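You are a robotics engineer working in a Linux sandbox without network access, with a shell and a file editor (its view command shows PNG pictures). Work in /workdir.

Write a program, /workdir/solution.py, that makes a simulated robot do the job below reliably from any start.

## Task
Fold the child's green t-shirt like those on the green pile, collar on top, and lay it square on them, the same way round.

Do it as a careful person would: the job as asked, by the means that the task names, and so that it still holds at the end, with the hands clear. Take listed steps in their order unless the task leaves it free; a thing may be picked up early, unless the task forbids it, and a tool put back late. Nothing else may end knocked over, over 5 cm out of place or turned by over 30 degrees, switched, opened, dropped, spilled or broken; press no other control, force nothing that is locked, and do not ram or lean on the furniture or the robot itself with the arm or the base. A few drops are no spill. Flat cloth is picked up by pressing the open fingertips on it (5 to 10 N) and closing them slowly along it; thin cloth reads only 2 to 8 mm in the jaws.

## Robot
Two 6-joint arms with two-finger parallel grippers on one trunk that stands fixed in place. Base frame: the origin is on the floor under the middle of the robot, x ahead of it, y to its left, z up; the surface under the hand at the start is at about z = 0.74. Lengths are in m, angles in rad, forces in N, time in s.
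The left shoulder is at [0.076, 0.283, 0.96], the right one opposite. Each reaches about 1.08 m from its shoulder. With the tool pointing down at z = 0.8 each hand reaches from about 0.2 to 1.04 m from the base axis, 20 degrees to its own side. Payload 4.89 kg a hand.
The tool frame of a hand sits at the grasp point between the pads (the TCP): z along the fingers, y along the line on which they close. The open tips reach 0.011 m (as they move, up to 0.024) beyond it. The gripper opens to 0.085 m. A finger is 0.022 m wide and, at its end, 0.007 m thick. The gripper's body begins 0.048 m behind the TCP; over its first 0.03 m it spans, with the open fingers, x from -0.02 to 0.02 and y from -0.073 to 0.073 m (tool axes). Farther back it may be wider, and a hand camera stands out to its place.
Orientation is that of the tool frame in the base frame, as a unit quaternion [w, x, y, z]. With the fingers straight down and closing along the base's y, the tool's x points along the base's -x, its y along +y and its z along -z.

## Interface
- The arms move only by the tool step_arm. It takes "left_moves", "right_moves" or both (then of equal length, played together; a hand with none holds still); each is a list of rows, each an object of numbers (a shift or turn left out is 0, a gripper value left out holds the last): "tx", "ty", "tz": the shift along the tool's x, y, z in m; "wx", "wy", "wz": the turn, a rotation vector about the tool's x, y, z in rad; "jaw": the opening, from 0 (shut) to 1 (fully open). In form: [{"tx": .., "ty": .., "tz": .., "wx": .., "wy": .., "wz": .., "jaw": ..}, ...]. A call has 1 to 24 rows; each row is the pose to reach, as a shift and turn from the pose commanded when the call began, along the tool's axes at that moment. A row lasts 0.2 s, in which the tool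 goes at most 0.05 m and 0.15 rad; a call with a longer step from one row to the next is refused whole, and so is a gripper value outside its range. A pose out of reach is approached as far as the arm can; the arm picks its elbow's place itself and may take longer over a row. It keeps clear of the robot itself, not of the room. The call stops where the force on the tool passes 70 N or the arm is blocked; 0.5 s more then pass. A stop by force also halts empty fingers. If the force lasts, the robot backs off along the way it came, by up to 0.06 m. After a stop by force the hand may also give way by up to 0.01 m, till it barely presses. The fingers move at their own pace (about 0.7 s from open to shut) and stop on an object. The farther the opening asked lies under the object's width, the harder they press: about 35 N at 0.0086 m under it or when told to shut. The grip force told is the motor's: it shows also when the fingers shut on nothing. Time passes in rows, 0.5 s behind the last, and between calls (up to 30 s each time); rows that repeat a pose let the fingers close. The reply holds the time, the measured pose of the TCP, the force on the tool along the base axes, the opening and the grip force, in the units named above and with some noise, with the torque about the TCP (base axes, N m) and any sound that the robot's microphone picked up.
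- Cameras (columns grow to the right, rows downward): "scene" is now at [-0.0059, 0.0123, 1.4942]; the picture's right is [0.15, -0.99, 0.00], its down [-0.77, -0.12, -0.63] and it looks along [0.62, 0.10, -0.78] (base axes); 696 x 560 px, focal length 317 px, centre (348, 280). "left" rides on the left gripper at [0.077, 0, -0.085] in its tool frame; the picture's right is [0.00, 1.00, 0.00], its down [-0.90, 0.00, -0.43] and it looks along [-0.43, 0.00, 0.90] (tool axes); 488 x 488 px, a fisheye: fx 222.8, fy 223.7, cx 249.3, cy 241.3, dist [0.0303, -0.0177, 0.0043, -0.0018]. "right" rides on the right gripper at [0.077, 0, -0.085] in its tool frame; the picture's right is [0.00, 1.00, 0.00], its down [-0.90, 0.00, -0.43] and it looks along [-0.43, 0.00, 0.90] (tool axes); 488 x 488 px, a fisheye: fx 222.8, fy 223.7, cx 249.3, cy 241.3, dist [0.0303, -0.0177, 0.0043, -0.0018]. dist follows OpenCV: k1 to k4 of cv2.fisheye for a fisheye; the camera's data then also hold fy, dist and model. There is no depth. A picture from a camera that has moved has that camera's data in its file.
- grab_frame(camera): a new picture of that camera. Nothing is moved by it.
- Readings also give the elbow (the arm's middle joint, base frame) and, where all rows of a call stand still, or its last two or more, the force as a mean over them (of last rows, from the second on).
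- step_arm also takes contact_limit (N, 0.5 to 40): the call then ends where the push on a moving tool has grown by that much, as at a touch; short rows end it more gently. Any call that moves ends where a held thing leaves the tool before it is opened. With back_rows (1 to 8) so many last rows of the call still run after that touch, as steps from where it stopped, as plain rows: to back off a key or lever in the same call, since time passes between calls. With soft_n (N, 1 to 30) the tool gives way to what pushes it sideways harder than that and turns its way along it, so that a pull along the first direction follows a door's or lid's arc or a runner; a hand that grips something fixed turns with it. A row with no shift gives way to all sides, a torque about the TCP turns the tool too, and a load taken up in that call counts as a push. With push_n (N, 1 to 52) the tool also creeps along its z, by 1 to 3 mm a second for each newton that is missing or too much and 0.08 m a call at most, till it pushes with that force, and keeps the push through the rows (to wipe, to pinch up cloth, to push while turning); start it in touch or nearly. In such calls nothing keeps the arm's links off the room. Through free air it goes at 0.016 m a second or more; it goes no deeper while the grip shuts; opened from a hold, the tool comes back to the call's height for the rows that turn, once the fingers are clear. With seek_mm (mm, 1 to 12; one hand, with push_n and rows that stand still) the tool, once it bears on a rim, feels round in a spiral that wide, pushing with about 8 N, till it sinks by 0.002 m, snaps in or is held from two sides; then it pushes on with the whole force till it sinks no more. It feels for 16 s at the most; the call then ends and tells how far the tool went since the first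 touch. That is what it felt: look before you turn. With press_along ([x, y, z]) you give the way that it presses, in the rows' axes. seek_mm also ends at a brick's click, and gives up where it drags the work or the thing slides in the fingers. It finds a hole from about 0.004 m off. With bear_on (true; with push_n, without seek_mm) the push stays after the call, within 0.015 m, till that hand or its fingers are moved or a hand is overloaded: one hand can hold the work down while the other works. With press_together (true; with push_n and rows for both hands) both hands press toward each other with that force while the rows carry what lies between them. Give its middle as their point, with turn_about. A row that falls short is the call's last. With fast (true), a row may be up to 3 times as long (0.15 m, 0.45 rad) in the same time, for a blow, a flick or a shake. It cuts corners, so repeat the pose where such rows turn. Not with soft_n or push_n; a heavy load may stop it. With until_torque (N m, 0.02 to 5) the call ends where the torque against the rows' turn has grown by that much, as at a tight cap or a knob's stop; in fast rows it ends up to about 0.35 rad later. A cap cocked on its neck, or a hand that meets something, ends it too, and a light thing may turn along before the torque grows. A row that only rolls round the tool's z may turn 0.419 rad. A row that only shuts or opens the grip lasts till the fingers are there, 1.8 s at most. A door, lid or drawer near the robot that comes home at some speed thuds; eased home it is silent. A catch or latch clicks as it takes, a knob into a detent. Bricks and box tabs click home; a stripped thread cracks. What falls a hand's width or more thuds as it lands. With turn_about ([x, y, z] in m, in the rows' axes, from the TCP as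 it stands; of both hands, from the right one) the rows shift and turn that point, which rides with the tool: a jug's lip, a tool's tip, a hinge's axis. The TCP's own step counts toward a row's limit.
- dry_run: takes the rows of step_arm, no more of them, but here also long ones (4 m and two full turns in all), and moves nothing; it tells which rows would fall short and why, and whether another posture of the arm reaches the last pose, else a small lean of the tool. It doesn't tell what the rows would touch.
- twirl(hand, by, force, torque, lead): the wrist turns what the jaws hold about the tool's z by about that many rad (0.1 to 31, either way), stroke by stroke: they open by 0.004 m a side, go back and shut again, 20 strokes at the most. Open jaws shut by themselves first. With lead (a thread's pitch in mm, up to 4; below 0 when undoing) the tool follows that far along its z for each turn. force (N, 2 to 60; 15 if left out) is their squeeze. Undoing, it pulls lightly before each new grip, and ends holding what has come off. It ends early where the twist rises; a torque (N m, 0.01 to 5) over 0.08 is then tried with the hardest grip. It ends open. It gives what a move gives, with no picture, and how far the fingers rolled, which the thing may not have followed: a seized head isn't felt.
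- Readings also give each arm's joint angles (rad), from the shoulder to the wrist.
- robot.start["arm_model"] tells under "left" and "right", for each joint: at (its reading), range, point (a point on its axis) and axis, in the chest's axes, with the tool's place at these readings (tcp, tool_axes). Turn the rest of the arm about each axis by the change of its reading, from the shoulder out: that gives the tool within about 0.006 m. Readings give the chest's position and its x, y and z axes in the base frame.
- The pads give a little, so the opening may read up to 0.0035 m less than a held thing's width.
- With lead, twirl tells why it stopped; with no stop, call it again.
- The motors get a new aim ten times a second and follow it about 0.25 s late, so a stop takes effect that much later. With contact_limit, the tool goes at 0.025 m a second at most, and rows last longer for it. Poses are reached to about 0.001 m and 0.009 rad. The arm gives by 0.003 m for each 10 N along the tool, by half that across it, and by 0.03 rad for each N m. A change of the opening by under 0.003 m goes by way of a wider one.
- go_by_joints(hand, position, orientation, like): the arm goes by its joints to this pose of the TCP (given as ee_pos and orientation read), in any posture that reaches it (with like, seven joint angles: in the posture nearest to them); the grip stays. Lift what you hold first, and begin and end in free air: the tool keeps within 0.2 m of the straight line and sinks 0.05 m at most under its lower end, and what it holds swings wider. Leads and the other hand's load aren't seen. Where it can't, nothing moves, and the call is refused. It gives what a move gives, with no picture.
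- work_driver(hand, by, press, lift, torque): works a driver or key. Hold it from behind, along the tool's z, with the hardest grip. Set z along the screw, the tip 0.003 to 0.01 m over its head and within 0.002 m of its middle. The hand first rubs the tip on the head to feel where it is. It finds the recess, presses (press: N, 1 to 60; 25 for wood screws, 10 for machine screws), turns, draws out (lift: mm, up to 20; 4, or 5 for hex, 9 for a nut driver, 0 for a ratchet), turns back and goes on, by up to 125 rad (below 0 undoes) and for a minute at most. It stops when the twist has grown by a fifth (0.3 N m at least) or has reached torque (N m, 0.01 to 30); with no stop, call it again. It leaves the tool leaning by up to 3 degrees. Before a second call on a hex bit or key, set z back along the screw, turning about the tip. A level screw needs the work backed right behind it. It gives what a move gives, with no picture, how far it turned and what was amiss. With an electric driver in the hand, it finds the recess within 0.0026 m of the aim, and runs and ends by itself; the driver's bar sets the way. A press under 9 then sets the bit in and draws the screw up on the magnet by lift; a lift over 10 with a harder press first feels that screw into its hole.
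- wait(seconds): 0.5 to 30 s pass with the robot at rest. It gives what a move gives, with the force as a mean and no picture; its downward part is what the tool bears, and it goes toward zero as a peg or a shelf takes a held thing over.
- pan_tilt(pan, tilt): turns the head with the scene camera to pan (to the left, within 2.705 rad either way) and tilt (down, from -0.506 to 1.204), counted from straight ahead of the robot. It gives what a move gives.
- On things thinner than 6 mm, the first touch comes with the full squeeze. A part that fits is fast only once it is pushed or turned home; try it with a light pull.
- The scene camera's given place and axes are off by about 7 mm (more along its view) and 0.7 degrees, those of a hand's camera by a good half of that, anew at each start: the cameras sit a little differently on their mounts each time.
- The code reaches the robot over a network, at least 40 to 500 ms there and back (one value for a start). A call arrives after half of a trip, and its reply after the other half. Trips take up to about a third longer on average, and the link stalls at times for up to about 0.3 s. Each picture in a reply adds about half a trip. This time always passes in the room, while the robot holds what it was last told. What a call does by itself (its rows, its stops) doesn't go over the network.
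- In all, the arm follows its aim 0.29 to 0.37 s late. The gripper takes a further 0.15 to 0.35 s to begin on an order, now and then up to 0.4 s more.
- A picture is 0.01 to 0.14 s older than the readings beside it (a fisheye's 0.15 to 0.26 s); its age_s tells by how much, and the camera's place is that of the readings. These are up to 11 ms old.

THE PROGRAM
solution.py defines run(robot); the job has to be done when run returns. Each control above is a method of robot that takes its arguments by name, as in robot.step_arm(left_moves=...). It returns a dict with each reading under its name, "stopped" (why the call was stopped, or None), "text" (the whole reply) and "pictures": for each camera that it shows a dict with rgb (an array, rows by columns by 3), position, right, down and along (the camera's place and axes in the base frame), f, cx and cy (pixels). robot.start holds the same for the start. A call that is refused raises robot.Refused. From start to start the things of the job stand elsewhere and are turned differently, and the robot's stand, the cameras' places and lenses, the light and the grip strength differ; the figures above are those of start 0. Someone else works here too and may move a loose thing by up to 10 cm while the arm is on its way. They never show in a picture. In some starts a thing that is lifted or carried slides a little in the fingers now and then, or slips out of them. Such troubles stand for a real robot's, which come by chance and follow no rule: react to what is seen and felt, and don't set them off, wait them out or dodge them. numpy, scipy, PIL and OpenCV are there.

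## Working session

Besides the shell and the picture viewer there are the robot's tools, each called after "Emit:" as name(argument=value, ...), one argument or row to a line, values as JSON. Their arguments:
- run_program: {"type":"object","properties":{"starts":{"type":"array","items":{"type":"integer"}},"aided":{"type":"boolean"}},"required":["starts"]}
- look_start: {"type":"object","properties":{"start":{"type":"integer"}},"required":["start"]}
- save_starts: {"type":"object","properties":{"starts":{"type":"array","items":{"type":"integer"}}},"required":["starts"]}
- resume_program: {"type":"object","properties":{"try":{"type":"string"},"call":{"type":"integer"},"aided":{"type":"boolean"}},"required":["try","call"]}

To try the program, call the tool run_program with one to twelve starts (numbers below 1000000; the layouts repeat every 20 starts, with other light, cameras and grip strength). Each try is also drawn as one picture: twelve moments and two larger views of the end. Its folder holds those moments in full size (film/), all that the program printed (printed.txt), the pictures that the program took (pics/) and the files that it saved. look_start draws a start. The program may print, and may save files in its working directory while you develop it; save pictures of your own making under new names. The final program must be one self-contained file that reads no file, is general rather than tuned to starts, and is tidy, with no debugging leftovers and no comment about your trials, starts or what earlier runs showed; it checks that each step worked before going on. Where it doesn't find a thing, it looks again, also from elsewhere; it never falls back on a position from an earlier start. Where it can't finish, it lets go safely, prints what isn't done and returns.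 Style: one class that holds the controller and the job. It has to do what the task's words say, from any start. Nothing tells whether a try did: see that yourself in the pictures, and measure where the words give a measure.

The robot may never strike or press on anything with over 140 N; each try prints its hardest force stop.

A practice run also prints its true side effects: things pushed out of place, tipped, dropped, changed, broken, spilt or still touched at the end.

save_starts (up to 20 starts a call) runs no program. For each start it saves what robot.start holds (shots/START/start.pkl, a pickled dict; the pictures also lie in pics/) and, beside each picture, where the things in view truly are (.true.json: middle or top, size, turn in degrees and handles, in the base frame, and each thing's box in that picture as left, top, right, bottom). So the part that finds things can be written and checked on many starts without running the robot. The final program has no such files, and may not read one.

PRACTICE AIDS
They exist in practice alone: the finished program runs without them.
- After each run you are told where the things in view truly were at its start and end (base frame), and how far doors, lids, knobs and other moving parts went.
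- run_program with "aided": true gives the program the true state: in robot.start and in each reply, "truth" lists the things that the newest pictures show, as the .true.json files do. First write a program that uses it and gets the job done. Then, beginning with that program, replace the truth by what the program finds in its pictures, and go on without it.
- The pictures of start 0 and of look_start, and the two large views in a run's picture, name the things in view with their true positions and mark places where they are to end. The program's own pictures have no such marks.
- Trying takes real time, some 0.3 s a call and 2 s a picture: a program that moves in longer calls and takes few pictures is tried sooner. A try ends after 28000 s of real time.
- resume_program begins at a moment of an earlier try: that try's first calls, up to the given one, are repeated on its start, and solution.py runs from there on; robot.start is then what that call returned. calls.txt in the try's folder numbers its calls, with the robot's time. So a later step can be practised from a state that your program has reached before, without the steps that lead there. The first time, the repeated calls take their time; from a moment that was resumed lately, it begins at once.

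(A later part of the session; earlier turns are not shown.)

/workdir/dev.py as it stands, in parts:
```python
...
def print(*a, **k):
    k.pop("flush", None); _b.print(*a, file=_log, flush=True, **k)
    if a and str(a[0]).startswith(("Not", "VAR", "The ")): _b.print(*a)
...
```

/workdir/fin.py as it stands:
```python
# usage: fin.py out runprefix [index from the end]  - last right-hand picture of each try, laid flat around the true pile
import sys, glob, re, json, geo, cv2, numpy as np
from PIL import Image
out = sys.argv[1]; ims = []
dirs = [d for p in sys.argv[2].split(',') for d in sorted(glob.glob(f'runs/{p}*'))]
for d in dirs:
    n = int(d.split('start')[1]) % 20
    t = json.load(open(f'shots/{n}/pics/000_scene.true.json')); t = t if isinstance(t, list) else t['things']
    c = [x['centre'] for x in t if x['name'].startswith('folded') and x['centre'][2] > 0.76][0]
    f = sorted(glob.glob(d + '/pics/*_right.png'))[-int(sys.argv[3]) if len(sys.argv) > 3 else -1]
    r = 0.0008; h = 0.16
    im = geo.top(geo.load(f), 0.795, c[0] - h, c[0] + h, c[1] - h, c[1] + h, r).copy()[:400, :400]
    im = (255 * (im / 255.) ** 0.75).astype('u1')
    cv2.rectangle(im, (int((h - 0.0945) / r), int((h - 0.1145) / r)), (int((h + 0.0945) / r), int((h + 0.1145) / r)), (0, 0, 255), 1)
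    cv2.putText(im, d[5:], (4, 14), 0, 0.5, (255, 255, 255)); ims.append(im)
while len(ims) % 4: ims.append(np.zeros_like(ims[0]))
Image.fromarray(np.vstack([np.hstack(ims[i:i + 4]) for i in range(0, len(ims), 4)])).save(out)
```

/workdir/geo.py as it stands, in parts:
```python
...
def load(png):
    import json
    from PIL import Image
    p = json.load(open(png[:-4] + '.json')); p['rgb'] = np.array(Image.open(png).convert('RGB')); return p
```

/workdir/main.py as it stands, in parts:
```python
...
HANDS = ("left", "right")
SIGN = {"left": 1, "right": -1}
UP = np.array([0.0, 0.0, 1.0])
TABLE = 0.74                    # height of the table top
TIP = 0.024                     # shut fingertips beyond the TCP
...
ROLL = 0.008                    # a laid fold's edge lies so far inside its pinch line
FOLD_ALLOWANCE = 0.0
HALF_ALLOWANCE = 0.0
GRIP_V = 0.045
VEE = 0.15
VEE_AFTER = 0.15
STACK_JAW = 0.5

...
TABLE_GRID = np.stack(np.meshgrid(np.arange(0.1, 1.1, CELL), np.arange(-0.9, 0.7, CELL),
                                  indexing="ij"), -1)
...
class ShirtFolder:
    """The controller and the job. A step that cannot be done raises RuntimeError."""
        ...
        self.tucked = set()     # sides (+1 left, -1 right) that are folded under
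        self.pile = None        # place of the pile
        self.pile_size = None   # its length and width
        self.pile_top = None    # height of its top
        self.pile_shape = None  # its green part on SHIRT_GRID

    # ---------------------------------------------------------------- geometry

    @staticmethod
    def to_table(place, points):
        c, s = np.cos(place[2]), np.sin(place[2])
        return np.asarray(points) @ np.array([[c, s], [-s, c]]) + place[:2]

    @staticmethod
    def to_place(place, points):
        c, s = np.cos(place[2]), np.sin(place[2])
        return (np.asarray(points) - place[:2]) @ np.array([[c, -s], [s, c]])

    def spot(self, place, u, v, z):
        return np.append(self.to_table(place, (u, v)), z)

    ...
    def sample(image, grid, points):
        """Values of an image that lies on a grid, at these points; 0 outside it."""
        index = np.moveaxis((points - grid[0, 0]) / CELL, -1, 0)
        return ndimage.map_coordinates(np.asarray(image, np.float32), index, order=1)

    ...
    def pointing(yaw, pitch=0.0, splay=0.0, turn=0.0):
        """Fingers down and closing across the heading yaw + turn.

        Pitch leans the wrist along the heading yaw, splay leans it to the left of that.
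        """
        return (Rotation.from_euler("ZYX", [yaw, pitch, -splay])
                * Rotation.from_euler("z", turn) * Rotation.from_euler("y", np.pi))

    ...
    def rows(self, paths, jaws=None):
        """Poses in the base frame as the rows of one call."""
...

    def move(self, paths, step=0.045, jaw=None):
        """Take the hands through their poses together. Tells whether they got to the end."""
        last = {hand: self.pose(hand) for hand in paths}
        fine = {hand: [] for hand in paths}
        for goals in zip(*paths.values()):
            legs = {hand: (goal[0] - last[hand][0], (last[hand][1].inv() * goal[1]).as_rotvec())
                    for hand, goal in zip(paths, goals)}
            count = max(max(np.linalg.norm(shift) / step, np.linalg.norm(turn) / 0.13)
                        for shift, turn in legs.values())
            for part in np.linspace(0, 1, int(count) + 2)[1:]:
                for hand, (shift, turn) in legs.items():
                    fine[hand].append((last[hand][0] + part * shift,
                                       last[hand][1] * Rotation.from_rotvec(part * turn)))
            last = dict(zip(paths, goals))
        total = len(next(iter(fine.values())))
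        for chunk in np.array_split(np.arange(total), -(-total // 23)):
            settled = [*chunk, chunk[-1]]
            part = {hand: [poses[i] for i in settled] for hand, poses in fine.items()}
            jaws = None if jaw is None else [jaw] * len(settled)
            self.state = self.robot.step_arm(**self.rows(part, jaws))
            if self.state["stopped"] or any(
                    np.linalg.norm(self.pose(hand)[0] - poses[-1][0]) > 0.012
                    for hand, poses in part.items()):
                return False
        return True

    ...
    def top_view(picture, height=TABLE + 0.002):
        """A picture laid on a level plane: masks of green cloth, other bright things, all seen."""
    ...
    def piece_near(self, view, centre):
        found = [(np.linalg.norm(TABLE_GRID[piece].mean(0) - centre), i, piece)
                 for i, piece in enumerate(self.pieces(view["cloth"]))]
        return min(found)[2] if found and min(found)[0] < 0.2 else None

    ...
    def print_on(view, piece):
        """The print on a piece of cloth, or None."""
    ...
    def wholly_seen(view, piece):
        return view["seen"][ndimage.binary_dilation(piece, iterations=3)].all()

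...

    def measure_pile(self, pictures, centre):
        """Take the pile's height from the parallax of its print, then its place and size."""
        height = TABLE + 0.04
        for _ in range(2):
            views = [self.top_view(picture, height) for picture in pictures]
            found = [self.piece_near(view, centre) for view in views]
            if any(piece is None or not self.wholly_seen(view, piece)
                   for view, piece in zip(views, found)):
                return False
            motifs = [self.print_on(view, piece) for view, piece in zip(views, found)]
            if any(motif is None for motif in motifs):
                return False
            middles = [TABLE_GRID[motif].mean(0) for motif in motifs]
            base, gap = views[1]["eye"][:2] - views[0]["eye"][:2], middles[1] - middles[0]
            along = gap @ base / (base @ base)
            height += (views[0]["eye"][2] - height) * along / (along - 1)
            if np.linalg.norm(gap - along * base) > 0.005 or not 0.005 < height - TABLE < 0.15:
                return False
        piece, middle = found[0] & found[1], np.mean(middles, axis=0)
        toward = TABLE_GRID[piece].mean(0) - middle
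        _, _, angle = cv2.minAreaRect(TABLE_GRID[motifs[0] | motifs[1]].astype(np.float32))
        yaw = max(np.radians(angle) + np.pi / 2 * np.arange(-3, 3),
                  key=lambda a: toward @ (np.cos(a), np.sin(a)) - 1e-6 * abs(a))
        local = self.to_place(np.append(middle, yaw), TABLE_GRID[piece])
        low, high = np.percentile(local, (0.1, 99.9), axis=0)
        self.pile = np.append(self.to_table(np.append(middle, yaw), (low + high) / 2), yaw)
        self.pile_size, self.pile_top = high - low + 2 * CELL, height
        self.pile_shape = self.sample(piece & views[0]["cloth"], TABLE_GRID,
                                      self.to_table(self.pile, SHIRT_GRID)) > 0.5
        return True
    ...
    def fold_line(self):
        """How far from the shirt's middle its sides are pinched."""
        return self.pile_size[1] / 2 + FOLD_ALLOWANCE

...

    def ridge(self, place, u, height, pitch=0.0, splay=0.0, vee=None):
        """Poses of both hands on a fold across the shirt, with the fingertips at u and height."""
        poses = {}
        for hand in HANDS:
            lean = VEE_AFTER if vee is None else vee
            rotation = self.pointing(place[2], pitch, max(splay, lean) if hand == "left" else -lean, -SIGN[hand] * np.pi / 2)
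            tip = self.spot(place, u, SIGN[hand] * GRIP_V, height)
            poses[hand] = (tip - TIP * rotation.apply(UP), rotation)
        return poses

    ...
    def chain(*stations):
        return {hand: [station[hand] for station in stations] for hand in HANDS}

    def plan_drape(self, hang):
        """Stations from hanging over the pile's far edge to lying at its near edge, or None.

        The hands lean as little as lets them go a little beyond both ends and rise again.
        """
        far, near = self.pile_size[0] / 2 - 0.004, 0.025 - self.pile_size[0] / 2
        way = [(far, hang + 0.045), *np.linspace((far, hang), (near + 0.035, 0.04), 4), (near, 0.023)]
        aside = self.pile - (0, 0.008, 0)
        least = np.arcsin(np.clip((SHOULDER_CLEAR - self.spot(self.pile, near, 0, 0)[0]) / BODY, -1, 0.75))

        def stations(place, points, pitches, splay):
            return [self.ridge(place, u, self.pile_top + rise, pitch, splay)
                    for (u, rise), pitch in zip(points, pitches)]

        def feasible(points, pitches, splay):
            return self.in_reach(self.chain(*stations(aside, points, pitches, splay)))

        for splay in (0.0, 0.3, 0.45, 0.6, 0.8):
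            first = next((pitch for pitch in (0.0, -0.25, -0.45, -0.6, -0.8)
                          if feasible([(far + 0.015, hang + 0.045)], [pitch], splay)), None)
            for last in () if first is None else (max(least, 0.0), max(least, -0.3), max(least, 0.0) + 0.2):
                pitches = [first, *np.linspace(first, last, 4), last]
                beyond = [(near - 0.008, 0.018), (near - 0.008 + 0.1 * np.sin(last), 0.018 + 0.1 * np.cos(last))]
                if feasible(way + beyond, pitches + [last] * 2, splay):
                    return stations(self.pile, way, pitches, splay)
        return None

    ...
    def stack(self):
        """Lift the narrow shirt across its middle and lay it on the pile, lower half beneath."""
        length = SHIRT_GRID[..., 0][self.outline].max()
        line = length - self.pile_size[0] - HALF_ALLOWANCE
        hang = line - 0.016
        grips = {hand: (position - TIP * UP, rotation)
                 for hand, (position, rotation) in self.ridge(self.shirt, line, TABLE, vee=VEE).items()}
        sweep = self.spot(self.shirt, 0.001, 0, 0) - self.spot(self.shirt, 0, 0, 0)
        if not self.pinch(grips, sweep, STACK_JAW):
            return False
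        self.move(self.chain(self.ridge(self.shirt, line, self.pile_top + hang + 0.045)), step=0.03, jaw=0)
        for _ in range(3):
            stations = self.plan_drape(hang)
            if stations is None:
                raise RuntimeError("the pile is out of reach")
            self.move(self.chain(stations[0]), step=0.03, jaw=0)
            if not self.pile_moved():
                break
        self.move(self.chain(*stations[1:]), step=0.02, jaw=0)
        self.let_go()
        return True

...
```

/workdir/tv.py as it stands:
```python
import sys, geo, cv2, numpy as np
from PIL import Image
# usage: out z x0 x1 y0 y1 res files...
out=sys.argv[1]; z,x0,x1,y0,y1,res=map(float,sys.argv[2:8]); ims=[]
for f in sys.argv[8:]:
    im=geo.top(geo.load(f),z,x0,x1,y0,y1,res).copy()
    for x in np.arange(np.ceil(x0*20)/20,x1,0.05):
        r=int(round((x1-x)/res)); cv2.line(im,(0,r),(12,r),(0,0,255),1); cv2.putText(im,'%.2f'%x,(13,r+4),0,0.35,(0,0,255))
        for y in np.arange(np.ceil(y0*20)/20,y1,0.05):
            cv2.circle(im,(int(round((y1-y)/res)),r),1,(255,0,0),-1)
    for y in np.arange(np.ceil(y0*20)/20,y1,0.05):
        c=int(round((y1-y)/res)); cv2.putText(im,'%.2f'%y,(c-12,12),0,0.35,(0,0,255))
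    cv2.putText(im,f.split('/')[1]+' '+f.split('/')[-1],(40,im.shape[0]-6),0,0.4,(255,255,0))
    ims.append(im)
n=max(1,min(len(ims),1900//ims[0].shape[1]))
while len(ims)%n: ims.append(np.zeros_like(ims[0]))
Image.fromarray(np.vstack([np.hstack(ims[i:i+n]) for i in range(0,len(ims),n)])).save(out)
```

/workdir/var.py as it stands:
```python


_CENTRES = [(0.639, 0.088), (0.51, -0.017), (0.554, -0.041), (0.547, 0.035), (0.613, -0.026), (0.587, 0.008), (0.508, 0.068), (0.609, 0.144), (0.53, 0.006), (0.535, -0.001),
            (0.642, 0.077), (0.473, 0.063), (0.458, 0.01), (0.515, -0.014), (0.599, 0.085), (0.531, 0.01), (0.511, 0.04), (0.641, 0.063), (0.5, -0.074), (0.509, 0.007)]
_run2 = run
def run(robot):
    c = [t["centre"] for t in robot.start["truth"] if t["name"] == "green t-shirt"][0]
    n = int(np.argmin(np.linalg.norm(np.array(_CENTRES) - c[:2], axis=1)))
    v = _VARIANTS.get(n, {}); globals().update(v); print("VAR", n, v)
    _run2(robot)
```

```bash
cd /workdir; cat runs/017*/log.txt | cut -c1-220 | grep -v "dry"; python3 tv.py /tmp/a.png 0.778 0.25 0.55 -0.65 -0.35 0.0007 runs/016_start122/pics/004_right.png $(ls runs/016_start122/pics/*_right.png | sed -n 3p) $(ls runs/016_start122/pics/*_right.png | sed -n 5p); head -9 runs/016_start122/log.txt | cut -c1-200; cat runs/016_start122/pics/004_right.json
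```

```text
   #13 step t=78.6 real=24  | l [ 0.497 -0.444  1.001] Fz-0.1 w0.0068 g18 | r [ 0.499 -0.548  1.001] Fz-0.3 w0.0080 g8 
   #14 pic right
      truth green t-shirt [0.512, -0.491, 0.892] [[0.508, -0.463, 0.783], [0.505, -0.533, 0.784], [0.521, -0.465, 0.852], [0.495, -0.503, 0.834]] [0.544, -0.496, 0.786] 1.002
      truth folded green t-shirt [0.4, -0.5, 0.771] -89.0
   #15 step t=80.4 real=70  | l [ 0.447 -0.447  0.948] Fz0.1 w0.0066 g19 | r [ 0.451 -0.552  0.951] Fz-0.9 w0.0080 g8 
   #16 pic right
      truth green t-shirt [0.475, -0.494, 0.847] [[0.509, -0.461, 0.783], [0.505, -0.538, 0.783], [0.501, -0.469, 0.809], [0.47, -0.5, 0.79]] [0.537, -0.499, 0.75] 0.951
   #17 step t=82.3 real=144  | l [ 0.399 -0.446  0.896] Fz0.1 w0.0066 g18 | r [ 0.401 -0.549  0.897] Fz-0.2 w0.0080 g8 
   #18 pic right
      truth green t-shirt [0.449, -0.494, 0.817] [[0.509, -0.461, 0.783], [0.502, -0.541, 0.786], [0.499, -0.47, 0.808], [0.47, -0.5, 0.79]] [0.531, -0.501, 0.746] 0.898
   #19 step t=84.1 real=215  | l [ 0.348 -0.451  0.844] Fz-0.9 w0.0066 g19 | r [ 0.352 -0.554  0.845] Fz-0.7 w0.0076 g8 
   #20 pic right
      truth green t-shirt [0.42, -0.494, 0.802] [[0.506, -0.446, 0.783], [0.494, -0.534, 0.795], [0.468, -0.464, 0.812], [0.458, -0.503, 0.786]] [0.523, -0.487, 0.766] 0.845
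   #21 step t=85.5 real=248  | l [ 0.314 -0.45   0.826] Fz1.4 w0.0066 g18 | r [ 0.317 -0.553  0.825] Fz0.2 w0.0080 g7 
   #22 pic right
      truth green t-shirt [0.391, -0.492, 0.797] [[0.492, -0.434, 0.783], [0.477, -0.534, 0.796], [0.435, -0.463, 0.805], [0.433, -0.503, 0.786]] [0.504, -0.488, 0.783] 0.826
   #23 step t=87.3 real=276  | l [ 0.315 -0.449  0.829] Fz-0.1 w0.0255 g0 | r [ 0.317 -0.553  0.828] Fz-0.1 w0.0260 g0 
   #24 step t=89.0 real=293  | l [ 0.326 -0.419  0.924] Fz-0.8 w0.0255 g0 | r [ 0.329 -0.568  0.925] Fz0.5 w0.0260 g0 
   #25 pic right
      truth green t-shirt [0.391, -0.492, 0.797] [[0.492, -0.434, 0.783], [0.477, -0.534, 0.795], [0.436, -0.462, 0.806], [0.434, -0.503, 0.786]] [0.504, -0.488, 0.783] 0.82
VAR 2 {'GRIP_V': 0.046, 'VEE': 0.12, 'VEE_AFTER': 0.15, 'STACK_JAW': 0.65}
>> first_look []
   #1 dry every row is in reach
   #2 step t=2.0 real=2  | l [ 0.621 -0.041  1.116] Fz0.1 w0.0851 g0 | r [ 0.475 -0.416  1.036] Fz-1.2 w0.0852 g0 
   #3 pic left
      truth green t-shirt [0.554, -0.041, 0.742] [[0.317, 0.118, 0.742], [0.329, -0.215, 0.742], [0.678, -0.289, 0.743], [0.66, 0.215, 0.743]] [0.757, -0.034, 0.742] 0.748
      truth folded green t-shirt [0.4, -0.5, 0.771] -89.0
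   #4 pic right
   #5 dry every row is in reach
{"position": [0.3995, -0.4154, 1.1208], "right": [-0.0007, 1.0, -0.0006], "down": [0.9029, 0.0008, 0.43], "along": [0.43, -0.0003, -0.9029], "f": 222.8, "cx": 249.3, "cy": 241.3, "fy": 223.7, "dist": [0.0303, -0.0177, 0.0043, -0.0018], "model": "fisheye", "age_s": 0.21}
```

View /tmp/a.png

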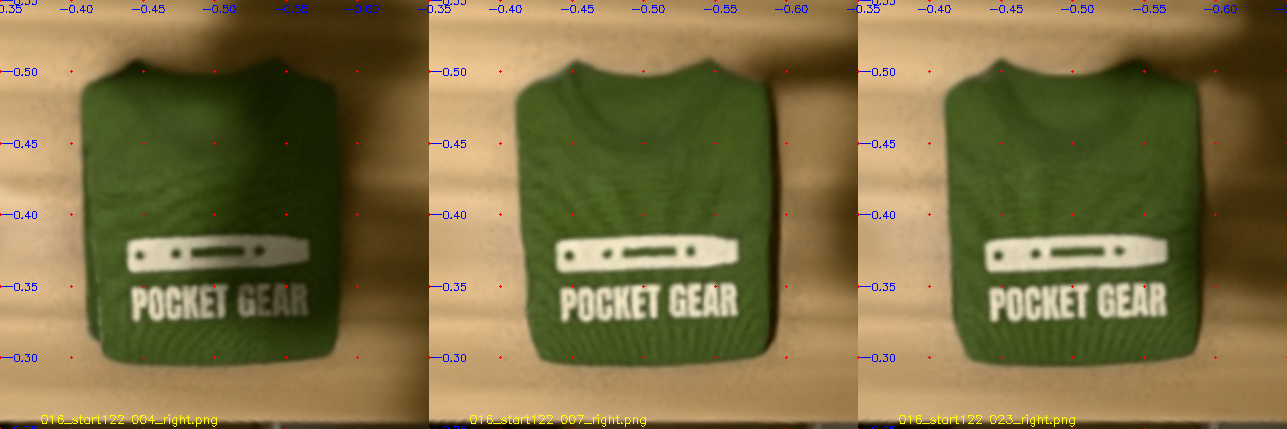

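```bash
cd /workdir && python3 - <<'E'
s=open('main.py').read()
a=s.index("    def measure_pile(self, pictures, centre):"); b=s.index("        toward = TABLE_GRID[piece].mean(0) - middle\n        _, _, angle")
s=s[:a]+'''    def measure_pile(self, pictures, centre):
        """Take the pile's height from the parallax of its print, then its place and size."""
        height = TABLE + 0.04
        for _ in range(2):
            views = [self.top_view(picture, height) for picture in pictures]
            found = [self.piece_near(view, centre) for view in views]
            if any(piece is None or not self.wholly_seen(view, piece)
                   for view, piece in zip(views, found)):
                return False
            motifs = [self.print_on(view, piece) for view, piece in zip(views, found)]
            if any(motif is None for motif in motifs):
                return False
            base, points = views[1]["eye"][:2] - views[0]["eye"][:2], TABLE_GRID[motifs[0]]
            target = ndimage.gaussian_filter(motifs[1].astype(np.float32), 1.0)
            parts = np.arange(-0.4, 0.3, 0.003)
            match = self.sample(target, TABLE_GRID, points + parts[:, None, None] * base).mean(1)
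            part = parts[match.argmax()]
            height += (views[0]["eye"][2] - height) * part / (part - 1)
            if match.max() < 0.5 or not 0.005 < height - TABLE < 0.15:
                return False
        piece, middle = found[0] & found[1], TABLE_GRID[motifs[0] | motifs[1]].mean(0)
'''+s[b:]
open('main.py','w').write(s)
E
cat > tpile.py <<'E'
import glob, geo, json, numpy as np, main
np.set_printoptions(precision=4, suppress=True)
class R: start = {}
for d in sorted(glob.glob('runs/014*') + glob.glob('runs/016*')):
    n = int(d.split('start')[1]) % 20
    t = json.load(open(f'shots/{n}/pics/000_scene.true.json')); t = t if isinstance(t, list) else t['things']
    c = np.array([x['centre'] for x in t if x['name'].startswith('folded') and x['centre'][2] > 0.76][0])
    f = main.ShirtFolder(R)
    ok = f.measure_pile([geo.load(p) for p in sorted(glob.glob(d + '/pics/*_right.png'))[1:3]], c[:2])
    print(d, ok, f.pile - (*c[:2], 0), f.pile_size, round(f.pile_top, 4))
E
python3 tpile.py; grep -h "truth green" runs/016_start13[12]/log.txt | tail -20 | cut -c1-200 | awk '{print $NF}' | tr '\n' ' '
```

```text
runs/014_start100 True [-0.004  0.003  0.   ] [0.208 0.178] 0.7745
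runs/014_start101 True [-0.008  0.     0.   ] [0.208 0.176] 0.7755
runs/014_start102 True [-0.008  -0.0014  0.0384] [0.212  0.1777] 0.7786
runs/014_start103 True [-0.0091  0.0006  0.0476] [0.2125 0.1782] 0.7857
runs/014_start104 True [-0.001  0.003  0.   ] [0.21  0.178] 0.7745
runs/014_start106 True [-0.0069 -0.0006  0.0416] [0.21   0.1768] 0.7786
runs/014_start107 True [-0.0014  0.0023  0.0312] [0.21   0.1785] 0.7745
runs/014_start108 True [-0.006  0.001  0.   ] [0.212 0.182] 0.7786
runs/014_start111 True [-0.0021 -0.0057  0.0312] [0.2141 0.1796] 0.7745
runs/014_start112 True [-0.0054 -0.0005  0.0392] [0.2143 0.1802] 0.7807
runs/014_start117 True [0.0009 0.0006 0.0392] [0.211  0.1782] 0.7797
runs/014_start118 True [-0.0023  0.0023  0.0312] [0.2112 0.1773] 0.7734
runs/016_start120 True [-0.0041 -0.      0.0333] [0.2123 0.1786] 0.7797
runs/016_start121 True [-0.002 -0.003  0.   ] [0.208 0.178] 0.7786
runs/016_start122 True [-0.001  0.001  0.   ] [0.214 0.182] 0.7745
runs/016_start123 True [-0.0148 -0.0005  0.0408] [0.2106 0.1787] 0.7807
runs/016_start124 True [0.0001 0.0007 0.0384] [0.2122 0.1778] 0.768
runs/016_start126 True [-0.0072  0.0006  0.0312] [0.2105 0.1782] 0.7857
runs/016_start127 True [-0.0007  0.002   0.027 ] [0.2119 0.1799] 0.7807
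runs/016_start128 True [-0.0103  0.0015  0.0322] [0.2135 0.1805] 0.7807
runs/016_start131 True [-0.002  0.     0.   ] [0.212 0.18 ] 0.7786
runs/016_start132 True [-0.0055 -0.0034  0.0312] [0.2093 0.1762] 0.7807
runs/016_start137 True [-0.0005  0.0002  0.0476] [0.2139 0.1795] 0.767
runs/016_start138 True [-0.003  0.001  0.   ] [0.214 0.182] 0.7857
0.748 0.747 0.754 0.765 0.763 0.772 0.771 1.062 1.062 0.827 0.748 0.747 0.763 0.769 0.766 1.076 1.076 0.83 
```

```bash
cd /workdir && python3 - <<'E'
s=open('main.py').read()
a=s.index("    def ridge(self"); b=s.index("    @staticmethod\n    def chain")
s=s[:a]+'''    def ridge(self, place, u, height, pitch=0.0, splays=None):
        """Poses of both hands on a fold across the shirt, with the fingertips at u and height."""
        poses = {}
        for hand, splay in zip(HANDS, splays or (2 * TURN_IN, 0.0)):
            rotation = self.pointing(place[2], pitch, splay, -SIGN[hand] * np.pi / 2)
            tip = self.spot(place, u, SIGN[hand] * (self.fold_line() - ROLL - GRIP_INSET), height)
            poses[hand] = (tip - TIP * rotation.apply(UP), rotation)
        return poses

'''+s[b:]
s=s.replace("self.ridge(self.shirt, line, TABLE, vee=VEE)","self.ridge(self.shirt, line, TABLE, splays=(TURN_IN, TURN_IN))")
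s=s.replace("GRIP_V = 0.045\nVEE = 0.15\nVEE_AFTER = 0.15\n","GRIP_INSET = 0.025\nTURN_IN = 0.2\n").replace("FOLD_ALLOWANCE = 0.0\n","FOLD_ALLOWANCE = 0.003\n")
s=s.replace("self.pile_top + rise, pitch, splay)","self.pile_top + rise, pitch, (splay, 0.0))")
s=s.replace("for splay in (0.0, 0.3, 0.45, 0.6, 0.8):","for splay in 2 * TURN_IN + np.array([0.0, 0.15, 0.3, 0.45]):")
s=s.replace("def move(self, paths, step=0.045, jaw=None):","def move(self, paths, step=0.045, jaw=None, **options):").replace("step_arm(**self.rows(part, jaws))","step_arm(**self.rows(part, jaws), **options)")
s=s.replace('''        self.move(self.chain(*stations[1:]), step=0.02, jaw=0)
''','''        self.move(self.chain(*stations[1:-1]), step=0.02, jaw=0)
        self.move(self.chain(stations[-1]), step=0.02, jaw=0, contact_limit=3)
''')
s=s.replace("far, near = self.pile_size[0] / 2 - 0.004, 0.025 - self.pile_size[0] / 2","far, near = self.pile_size[0] / 2 - 0.002, 0.025 - self.pile_size[0] / 2")
s=s.replace("(near + 0.035, 0.04), 4), (near, 0.023)]","(near + 0.025, 0.042), 4), (near, 0.022)]")
open('main.py','w').write(s)
E
cat > v.py <<'E'
_V = [dict(TURN_IN=0.2, STACK_JAW=0.5), dict(TURN_IN=0.2, STACK_JAW=0.6), dict(TURN_IN=0.15, STACK_JAW=0.55), dict(TURN_IN=0.25, STACK_JAW=0.55)]
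_VARIANTS = {0: _V[0], 2: _V[0], 11: _V[0], 4: _V[1], 7: _V[1], 12: _V[1], 5: _V[2], 8: _V[2], 15: _V[2], 16: _V[3], 18: _V[3], 19: _V[3]}
E
cat main.py dev.py var.py v.py > solution.py
```

```text
(no output)
```

Emit:
run_program(
  starts=[140,142,151,144,147,152,145,148,155,156,158,159],
  aided=true,
)

```text
start 140: the program ran to its end; ended at 91 s after 52 calls; force stops 0; side effects: none; picture: runs/018_start140/film.png
truly, at the start (base frame, m): green t-shirt middle [0.639, 0.088, 0.742], its own corners (two of the hem, then the upper outer ends) [[0.382, 0.212, 0.742], [0.44, -0.116, 0.742], [0.795, -0.141, 0.743], [0.708, 0.356, 0.743]], the middle of its top edge [0.839, 0.123, 0.742], 100% lying open; folded green t-shirt middle [0.5, -0.35, 0.771], turned -89.0 degrees; folded green t-shirt middle [0.51, -0.346, 0.75], turned -91.0 degrees
truly, at the end (base frame, m): green t-shirt middle [0.495, -0.352, 0.799], its own corners (two of the hem, then the upper outer ends) [[0.585, -0.318, 0.784], [0.601, -0.413, 0.789], [0.552, -0.324, 0.802], [0.526, -0.371, 0.787]], the middle of its top edge [0.591, -0.34, 0.789], 26% lying open; folded green t-shirt middle [0.5, -0.35, 0.771], turned -89.0 degrees; folded green t-shirt middle [0.51, -0.346, 0.75], turned -91.0 degrees
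VAR 0 {'TURN_IN': 0.2, 'STACK_JAW': 0.5}

start 142: the program ran to its end; ended at 99 s after 53 calls; force stops 0; side effects: none; picture: runs/018_start142/film.png
truly, at the start (base frame, m): green t-shirt middle [0.554, -0.041, 0.742], its own corners (two of the hem, then the upper outer ends) [[0.317, 0.118, 0.742], [0.329, -0.215, 0.742], [0.678, -0.289, 0.743], [0.66, 0.215, 0.743]], the middle of its top edge [0.757, -0.034, 0.742], 100% lying open; folded green t-shirt middle [0.4, -0.5, 0.771], turned -89.0 degrees; folded green t-shirt middle [0.41, -0.496, 0.75], turned -91.0 degrees
truly, at the end (base frame, m): green t-shirt middle [0.396, -0.494, 0.799], its own corners (two of the hem, then the upper outer ends) [[0.489, -0.47, 0.796], [0.504, -0.553, 0.802], [0.426, -0.459, 0.809], [0.442, -0.507, 0.797]], the middle of its top edge [0.495, -0.491, 0.797], 25% lying open; folded green t-shirt middle [0.4, -0.5, 0.771], turned -89.0 degrees; folded green t-shirt middle [0.41, -0.496, 0.75], turned -91.0 degrees
VAR 2 {'TURN_IN': 0.2, 'STACK_JAW': 0.5}

start 151: the program ran to its end; ended at 96 s after 52 calls; force stops 0; side effects: none; picture: runs/018_start151/film.png
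truly, at the start (base frame, m): green t-shirt middle [0.473, 0.063, 0.742], its own corners (two of the hem, then the upper outer ends) [[0.279, 0.272, 0.742], [0.213, -0.054, 0.742], [0.535, -0.207, 0.743], [0.636, 0.287, 0.743]], the middle of its top edge [0.672, 0.022, 0.742], 100% lying open; folded green t-shirt middle [0.35, -0.4, 0.771], turned -89.0 degrees; folded green t-shirt middle [0.36, -0.396, 0.75], turned -91.0 degrees
truly, at the end (base frame, m): green t-shirt middle [0.337, -0.402, 0.798], its own corners (two of the hem, then the upper outer ends) [[0.428, -0.373, 0.787], [0.422, -0.441, 0.787], [0.37, -0.366, 0.809], [0.38, -0.41, 0.789]], the middle of its top edge [0.433, -0.392, 0.783], 25% lying open; folded green t-shirt middle [0.35, -0.4, 0.771], turned -89.0 degrees; folded green t-shirt middle [0.36, -0.396, 0.75], turned -91.0 degrees
VAR 11 {'TURN_IN': 0.2, 'STACK_JAW': 0.5}

start 144: the program ran to its end; ended at 113 s after 52 calls; force stops 0; side effects: none; picture: runs/018_start144/film.png
truly, at the start (base frame, m): green t-shirt middle [0.613, -0.026, 0.742], its own corners (two of the hem, then the upper outer ends) [[0.374, 0.129, 0.742], [0.39, -0.204, 0.742], [0.739, -0.273, 0.743], [0.716, 0.231, 0.743]], the middle of its top edge [0.816, -0.017, 0.742], 100% lying open; folded green t-shirt middle [0.45, -0.45, 0.771], turned -89.0 degrees; folded green t-shirt middle [0.46, -0.445, 0.75], turned -91.0 degrees; short divider middle [0.57, 0.548, 0.761], turned 0.0 degrees
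truly, at the end (base frame, m): green t-shirt middle [0.431, -0.445, 0.799], its own corners (two of the hem, then the upper outer ends) [[0.527, -0.414, 0.786], [0.523, -0.497, 0.795], [0.467, -0.427, 0.799], [0.459, -0.463, 0.787]], the middle of its top edge [0.539, -0.443, 0.786], 25% lying open; folded green t-shirt middle [0.45, -0.45, 0.771], turned -89.0 degrees; folded green t-shirt middle [0.46, -0.445, 0.75], turned -91.0 degrees
VAR 4 {'TURN_IN': 0.2, 'STACK_JAW': 0.6}

start 147: the program ran to its end; ended at 89 s after 54 calls; force stops 0; side effects: none; picture: runs/018_start147/film.png
truly, at the start (base frame, m): green t-shirt middle [0.609, 0.144, 0.742], its own corners (two of the hem, then the upper outer ends) [[0.398, 0.336, 0.742], [0.36, 0.005, 0.742], [0.694, -0.119, 0.743], [0.752, 0.382, 0.743]], the middle of its top edge [0.811, 0.121, 0.742], 100% lying open; folded green t-shirt middle [0.45, -0.3, 0.771], turned -89.0 degrees; folded green t-shirt middle [0.46, -0.296, 0.75], turned -91.0 degrees; short divider middle [0.57, 0.698, 0.761], turned 0.0 degrees; divider holder middle [0.57, 0.72, 0.747], turned 0.0 degrees; long divider middle [0.57, 0.745, 0.761], turned 0.0 degrees
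truly, at the end (base frame, m): green t-shirt middle [0.438, -0.294, 0.797], its own corners (two of the hem, then the upper outer ends) [[0.532, -0.273, 0.785], [0.514, -0.339, 0.789], [0.486, -0.261, 0.809], [0.475, -0.307, 0.793]], the middle of its top edge [0.547, -0.282, 0.794], 26% lying open; folded green t-shirt middle [0.45, -0.3, 0.771], turned -89.0 degrees; folded green t-shirt middle [0.46, -0.296, 0.75], turned -91.0 degrees
VAR 7 {'TURN_IN': 0.2, 'STACK_JAW': 0.6}

start 152: the program ran to its end; ended at 97 s after 52 calls; force stops 0; side effects: none; picture: runs/018_start152/film.png
truly, at the start (base frame, m): green t-shirt middle [0.458, 0.01, 0.742], its own corners (two of the hem, then the upper outer ends) [[0.219, 0.166, 0.742], [0.235, -0.167, 0.742], [0.585, -0.236, 0.743], [0.561, 0.268, 0.743]], the middle of its top edge [0.661, 0.02, 0.742], 100% lying open; folded green t-shirt middle [0.35, -0.45, 0.771], turned -89.0 degrees; folded green t-shirt middle [0.36, -0.446, 0.75], turned -91.0 degrees
truly, at the end (base frame, m): green t-shirt middle [0.337, -0.458, 0.798], its own corners (two of the hem, then the upper outer ends) [[0.436, -0.429, 0.786], [0.422, -0.48, 0.793], [0.387, -0.44, 0.813], [0.373, -0.47, 0.792]], the middle of its top edge [0.438, -0.454, 0.79], 25% lying open; folded green t-shirt middle [0.35, -0.45, 0.771], turned -89.0 degrees; folded green t-shirt middle [0.36, -0.446, 0.75], turned -91.0 degrees
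VAR 12 {'TURN_IN': 0.2, 'STACK_JAW': 0.6}

start 145: the program ran to its end; ended at 103 s after 54 calls; force stops 0; side effects: none; picture: runs/018_start145/film.png
truly, at the start (base frame, m): green t-shirt middle [0.587, 0.008, 0.742], its own corners (two of the hem, then the upper outer ends) [[0.347, 0.163, 0.742], [0.364, -0.17, 0.742], [0.714, -0.238, 0.743], [0.689, 0.266, 0.743]], the middle of its top edge [0.79, 0.019, 0.742], 100% lying open; folded green t-shirt middle [0.5, -0.45, 0.771], turned -89.0 degrees; folded green t-shirt middle [0.51, -0.446, 0.75], turned -91.0 degrees; short divider middle [0.62, 0.548, 0.761], turned 0.0 degrees; divider holder middle [0.62, 0.57, 0.747], turned 0.0 degrees; long divider middle [0.62, 0.595, 0.761], turned 0.0 degrees
truly, at the end (base frame, m): green t-shirt middle [0.491, -0.455, 0.796], its own corners (two of the hem, then the upper outer ends) [[0.588, -0.423, 0.79], [0.595, -0.484, 0.8], [0.518, -0.423, 0.797], [0.536, -0.467, 0.786]], the middle of its top edge [0.594, -0.454, 0.798], 25% lying open; folded green t-shirt middle [0.5, -0.45, 0.771], turned -89.0 degrees; folded green t-shirt middle [0.51, -0.446, 0.75], turned -91.0 degrees
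VAR 5 {'TURN_IN': 0.15, 'STACK_JAW': 0.55}

start 148: the program ran to its end; ended at 113 s after 52 calls; force stops 0; side effects: none; picture: runs/018_start148/film.png
truly, at the start (base frame, m): green t-shirt middle [0.53, 0.006, 0.742], its own corners (two of the hem, then the upper outer ends) [[0.303, 0.178, 0.742], [0.295, -0.155, 0.742], [0.639, -0.249, 0.743], [0.651, 0.255, 0.743]], the middle of its top edge [0.733, 0.001, 0.742], 100% lying open; folded green t-shirt middle [0.45, -0.4, 0.771], turned -89.0 degrees; folded green t-shirt middle [0.46, -0.396, 0.75], turned -91.0 degrees
truly, at the end (base frame, m): green t-shirt middle [0.434, -0.398, 0.799], its own corners (two of the hem, then the upper outer ends) [[0.51, -0.274, 0.793], [0.521, -0.421, 0.786], [0.469, -0.355, 0.815], [0.479, -0.421, 0.802]], the middle of its top edge [0.532, -0.402, 0.788], 26% lying open; folded green t-shirt middle [0.45, -0.4, 0.771], turned -89.0 degrees; folded green t-shirt middle [0.46, -0.396, 0.75], turned -91.0 degrees
VAR 8 {'TURN_IN': 0.15, 'STACK_JAW': 0.55}

start 155: the program ran to its end; ended at 105 s after 52 calls; force stops 0; side effects: none; picture: runs/018_start155/film.png
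truly, at the start (base frame, m): green t-shirt middle [0.531, 0.01, 0.742], its own corners (two of the hem, then the upper outer ends) [[0.298, 0.175, 0.742], [0.301, -0.158, 0.742], [0.648, -0.241, 0.743], [0.644, 0.263, 0.743]], the middle of its top edge [0.734, 0.011, 0.742], 100% lying open; folded green t-shirt middle [0.35, -0.4, 0.771], turned -89.0 degrees; folded green t-shirt middle [0.36, -0.396, 0.75], turned -91.0 degrees; short divider middle [0.47, 0.598, 0.761], turned 0.0 degrees
truly, at the end (base frame, m): green t-shirt middle [0.319, -0.405, 0.798], its own corners (two of the hem, then the upper outer ends) [[0.421, -0.378, 0.786], [0.413, -0.459, 0.79], [0.369, -0.375, 0.795], [0.35, -0.42, 0.786]], the middle of its top edge [0.422, -0.396, 0.786], 25% lying open; folded green t-shirt middle [0.35, -0.4, 0.771], turned -89.0 degrees; folded green t-shirt middle [0.36, -0.396, 0.75], turned -91.0 degrees
VAR 15 {'TURN_IN': 0.15, 'STACK_JAW': 0.55}

start 156: the program ran to its end; ended at 100 s after 52 calls; force stops 0; side effects: none; picture: runs/018_start156/film.png
truly, at the start (base frame, m): green t-shirt middle [0.511, 0.04, 0.742], its own corners (two of the hem, then the upper outer ends) [[0.263, 0.181, 0.742], [0.299, -0.15, 0.742], [0.652, -0.199, 0.743], [0.598, 0.303, 0.743]], the middle of its top edge [0.713, 0.061, 0.742], 100% lying open; folded green t-shirt middle [0.4, -0.4, 0.771], turned -89.0 degrees; folded green t-shirt middle [0.41, -0.396, 0.75], turned -91.0 degrees
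truly, at the end (base frame, m): green t-shirt middle [0.385, -0.395, 0.799], its own corners (two of the hem, then the upper outer ends) [[0.478, -0.393, 0.788], [0.486, -0.461, 0.793], [0.427, -0.363, 0.814], [0.42, -0.427, 0.786]], the middle of its top edge [0.493, -0.384, 0.803], 24% lying open; folded green t-shirt middle [0.4, -0.4, 0.771], turned -89.0 degrees; folded green t-shirt middle [0.41, -0.396, 0.75], turned -91.0 degrees
VAR 16 {'TURN_IN': 0.25, 'STACK_JAW': 0.55}

start 158: the program ran to its end; ended at 99 s after 52 calls; force stops 0; side effects: none; picture: runs/018_start158/film.png
truly, at the start (base frame, m): green t-shirt middle [0.5, -0.074, 0.742], its own corners (two of the hem, then the upper outer ends) [[0.272, 0.096, 0.742], [0.266, -0.237, 0.742], [0.61, -0.328, 0.743], [0.619, 0.176, 0.743]], the middle of its top edge [0.703, -0.078, 0.742], 100% lying open; folded green t-shirt middle [0.4, -0.5, 0.771], turned -89.0 degrees; short divider middle [0.52, 0.498, 0.761], turned 0.0 degrees; folded green t-shirt middle [0.41, -0.496, 0.75], turned -91.0 degrees; divider holder middle [0.52, 0.52, 0.747], turned 0.0 degrees; long divider middle [0.52, 0.545, 0.761], turned 0.0 degrees
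truly, at the end (base frame, m): green t-shirt middle [0.394, -0.499, 0.798], its own corners (two of the hem, then the upper outer ends) [[0.49, -0.458, 0.783], [0.492, -0.547, 0.791], [0.435, -0.468, 0.812], [0.443, -0.504, 0.79]], the middle of its top edge [0.49, -0.495, 0.796], 26% lying open; folded green t-shirt middle [0.4, -0.5, 0.771], turned -89.0 degrees; folded green t-shirt middle [0.41, -0.496, 0.75], turned -91.0 degrees
VAR 18 {'TURN_IN': 0.25, 'STACK_JAW': 0.55}

start 159: the program ran to its end; ended at 92 s after 52 calls; force stops 0; side effects: none; picture: runs/018_start159/film.png
truly, at the start (base frame, m): green t-shirt middle [0.509, 0.007, 0.742], its own corners (two of the hem, then the upper outer ends) [[0.277, 0.172, 0.742], [0.279, -0.161, 0.742], [0.625, -0.245, 0.743], [0.623, 0.26, 0.743]], the middle of its top edge [0.712, 0.008, 0.742], 100% lying open; folded green t-shirt middle [0.35, -0.4, 0.771], turned -89.0 degrees
truly, at the end (base frame, m): green t-shirt middle [0.347, -0.394, 0.797], its own corners (two of the hem, then the upper outer ends) [[0.447, -0.325, 0.784], [0.443, -0.442, 0.796], [0.391, -0.37, 0.803], [0.401, -0.389, 0.79]], the middle of its top edge [0.449, -0.386, 0.797], 27% lying open; folded green t-shirt middle [0.35, -0.4, 0.771], turned -89.0 degrees; folded green t-shirt middle [0.36, -0.396, 0.75], turned -91.0 degrees
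VAR 19 {'TURN_IN': 0.25, 'STACK_JAW': 0.55}
```

```bash
cd /workdir; python3 fin.py /tmp/a.png 018
```

```text
(no output)
```

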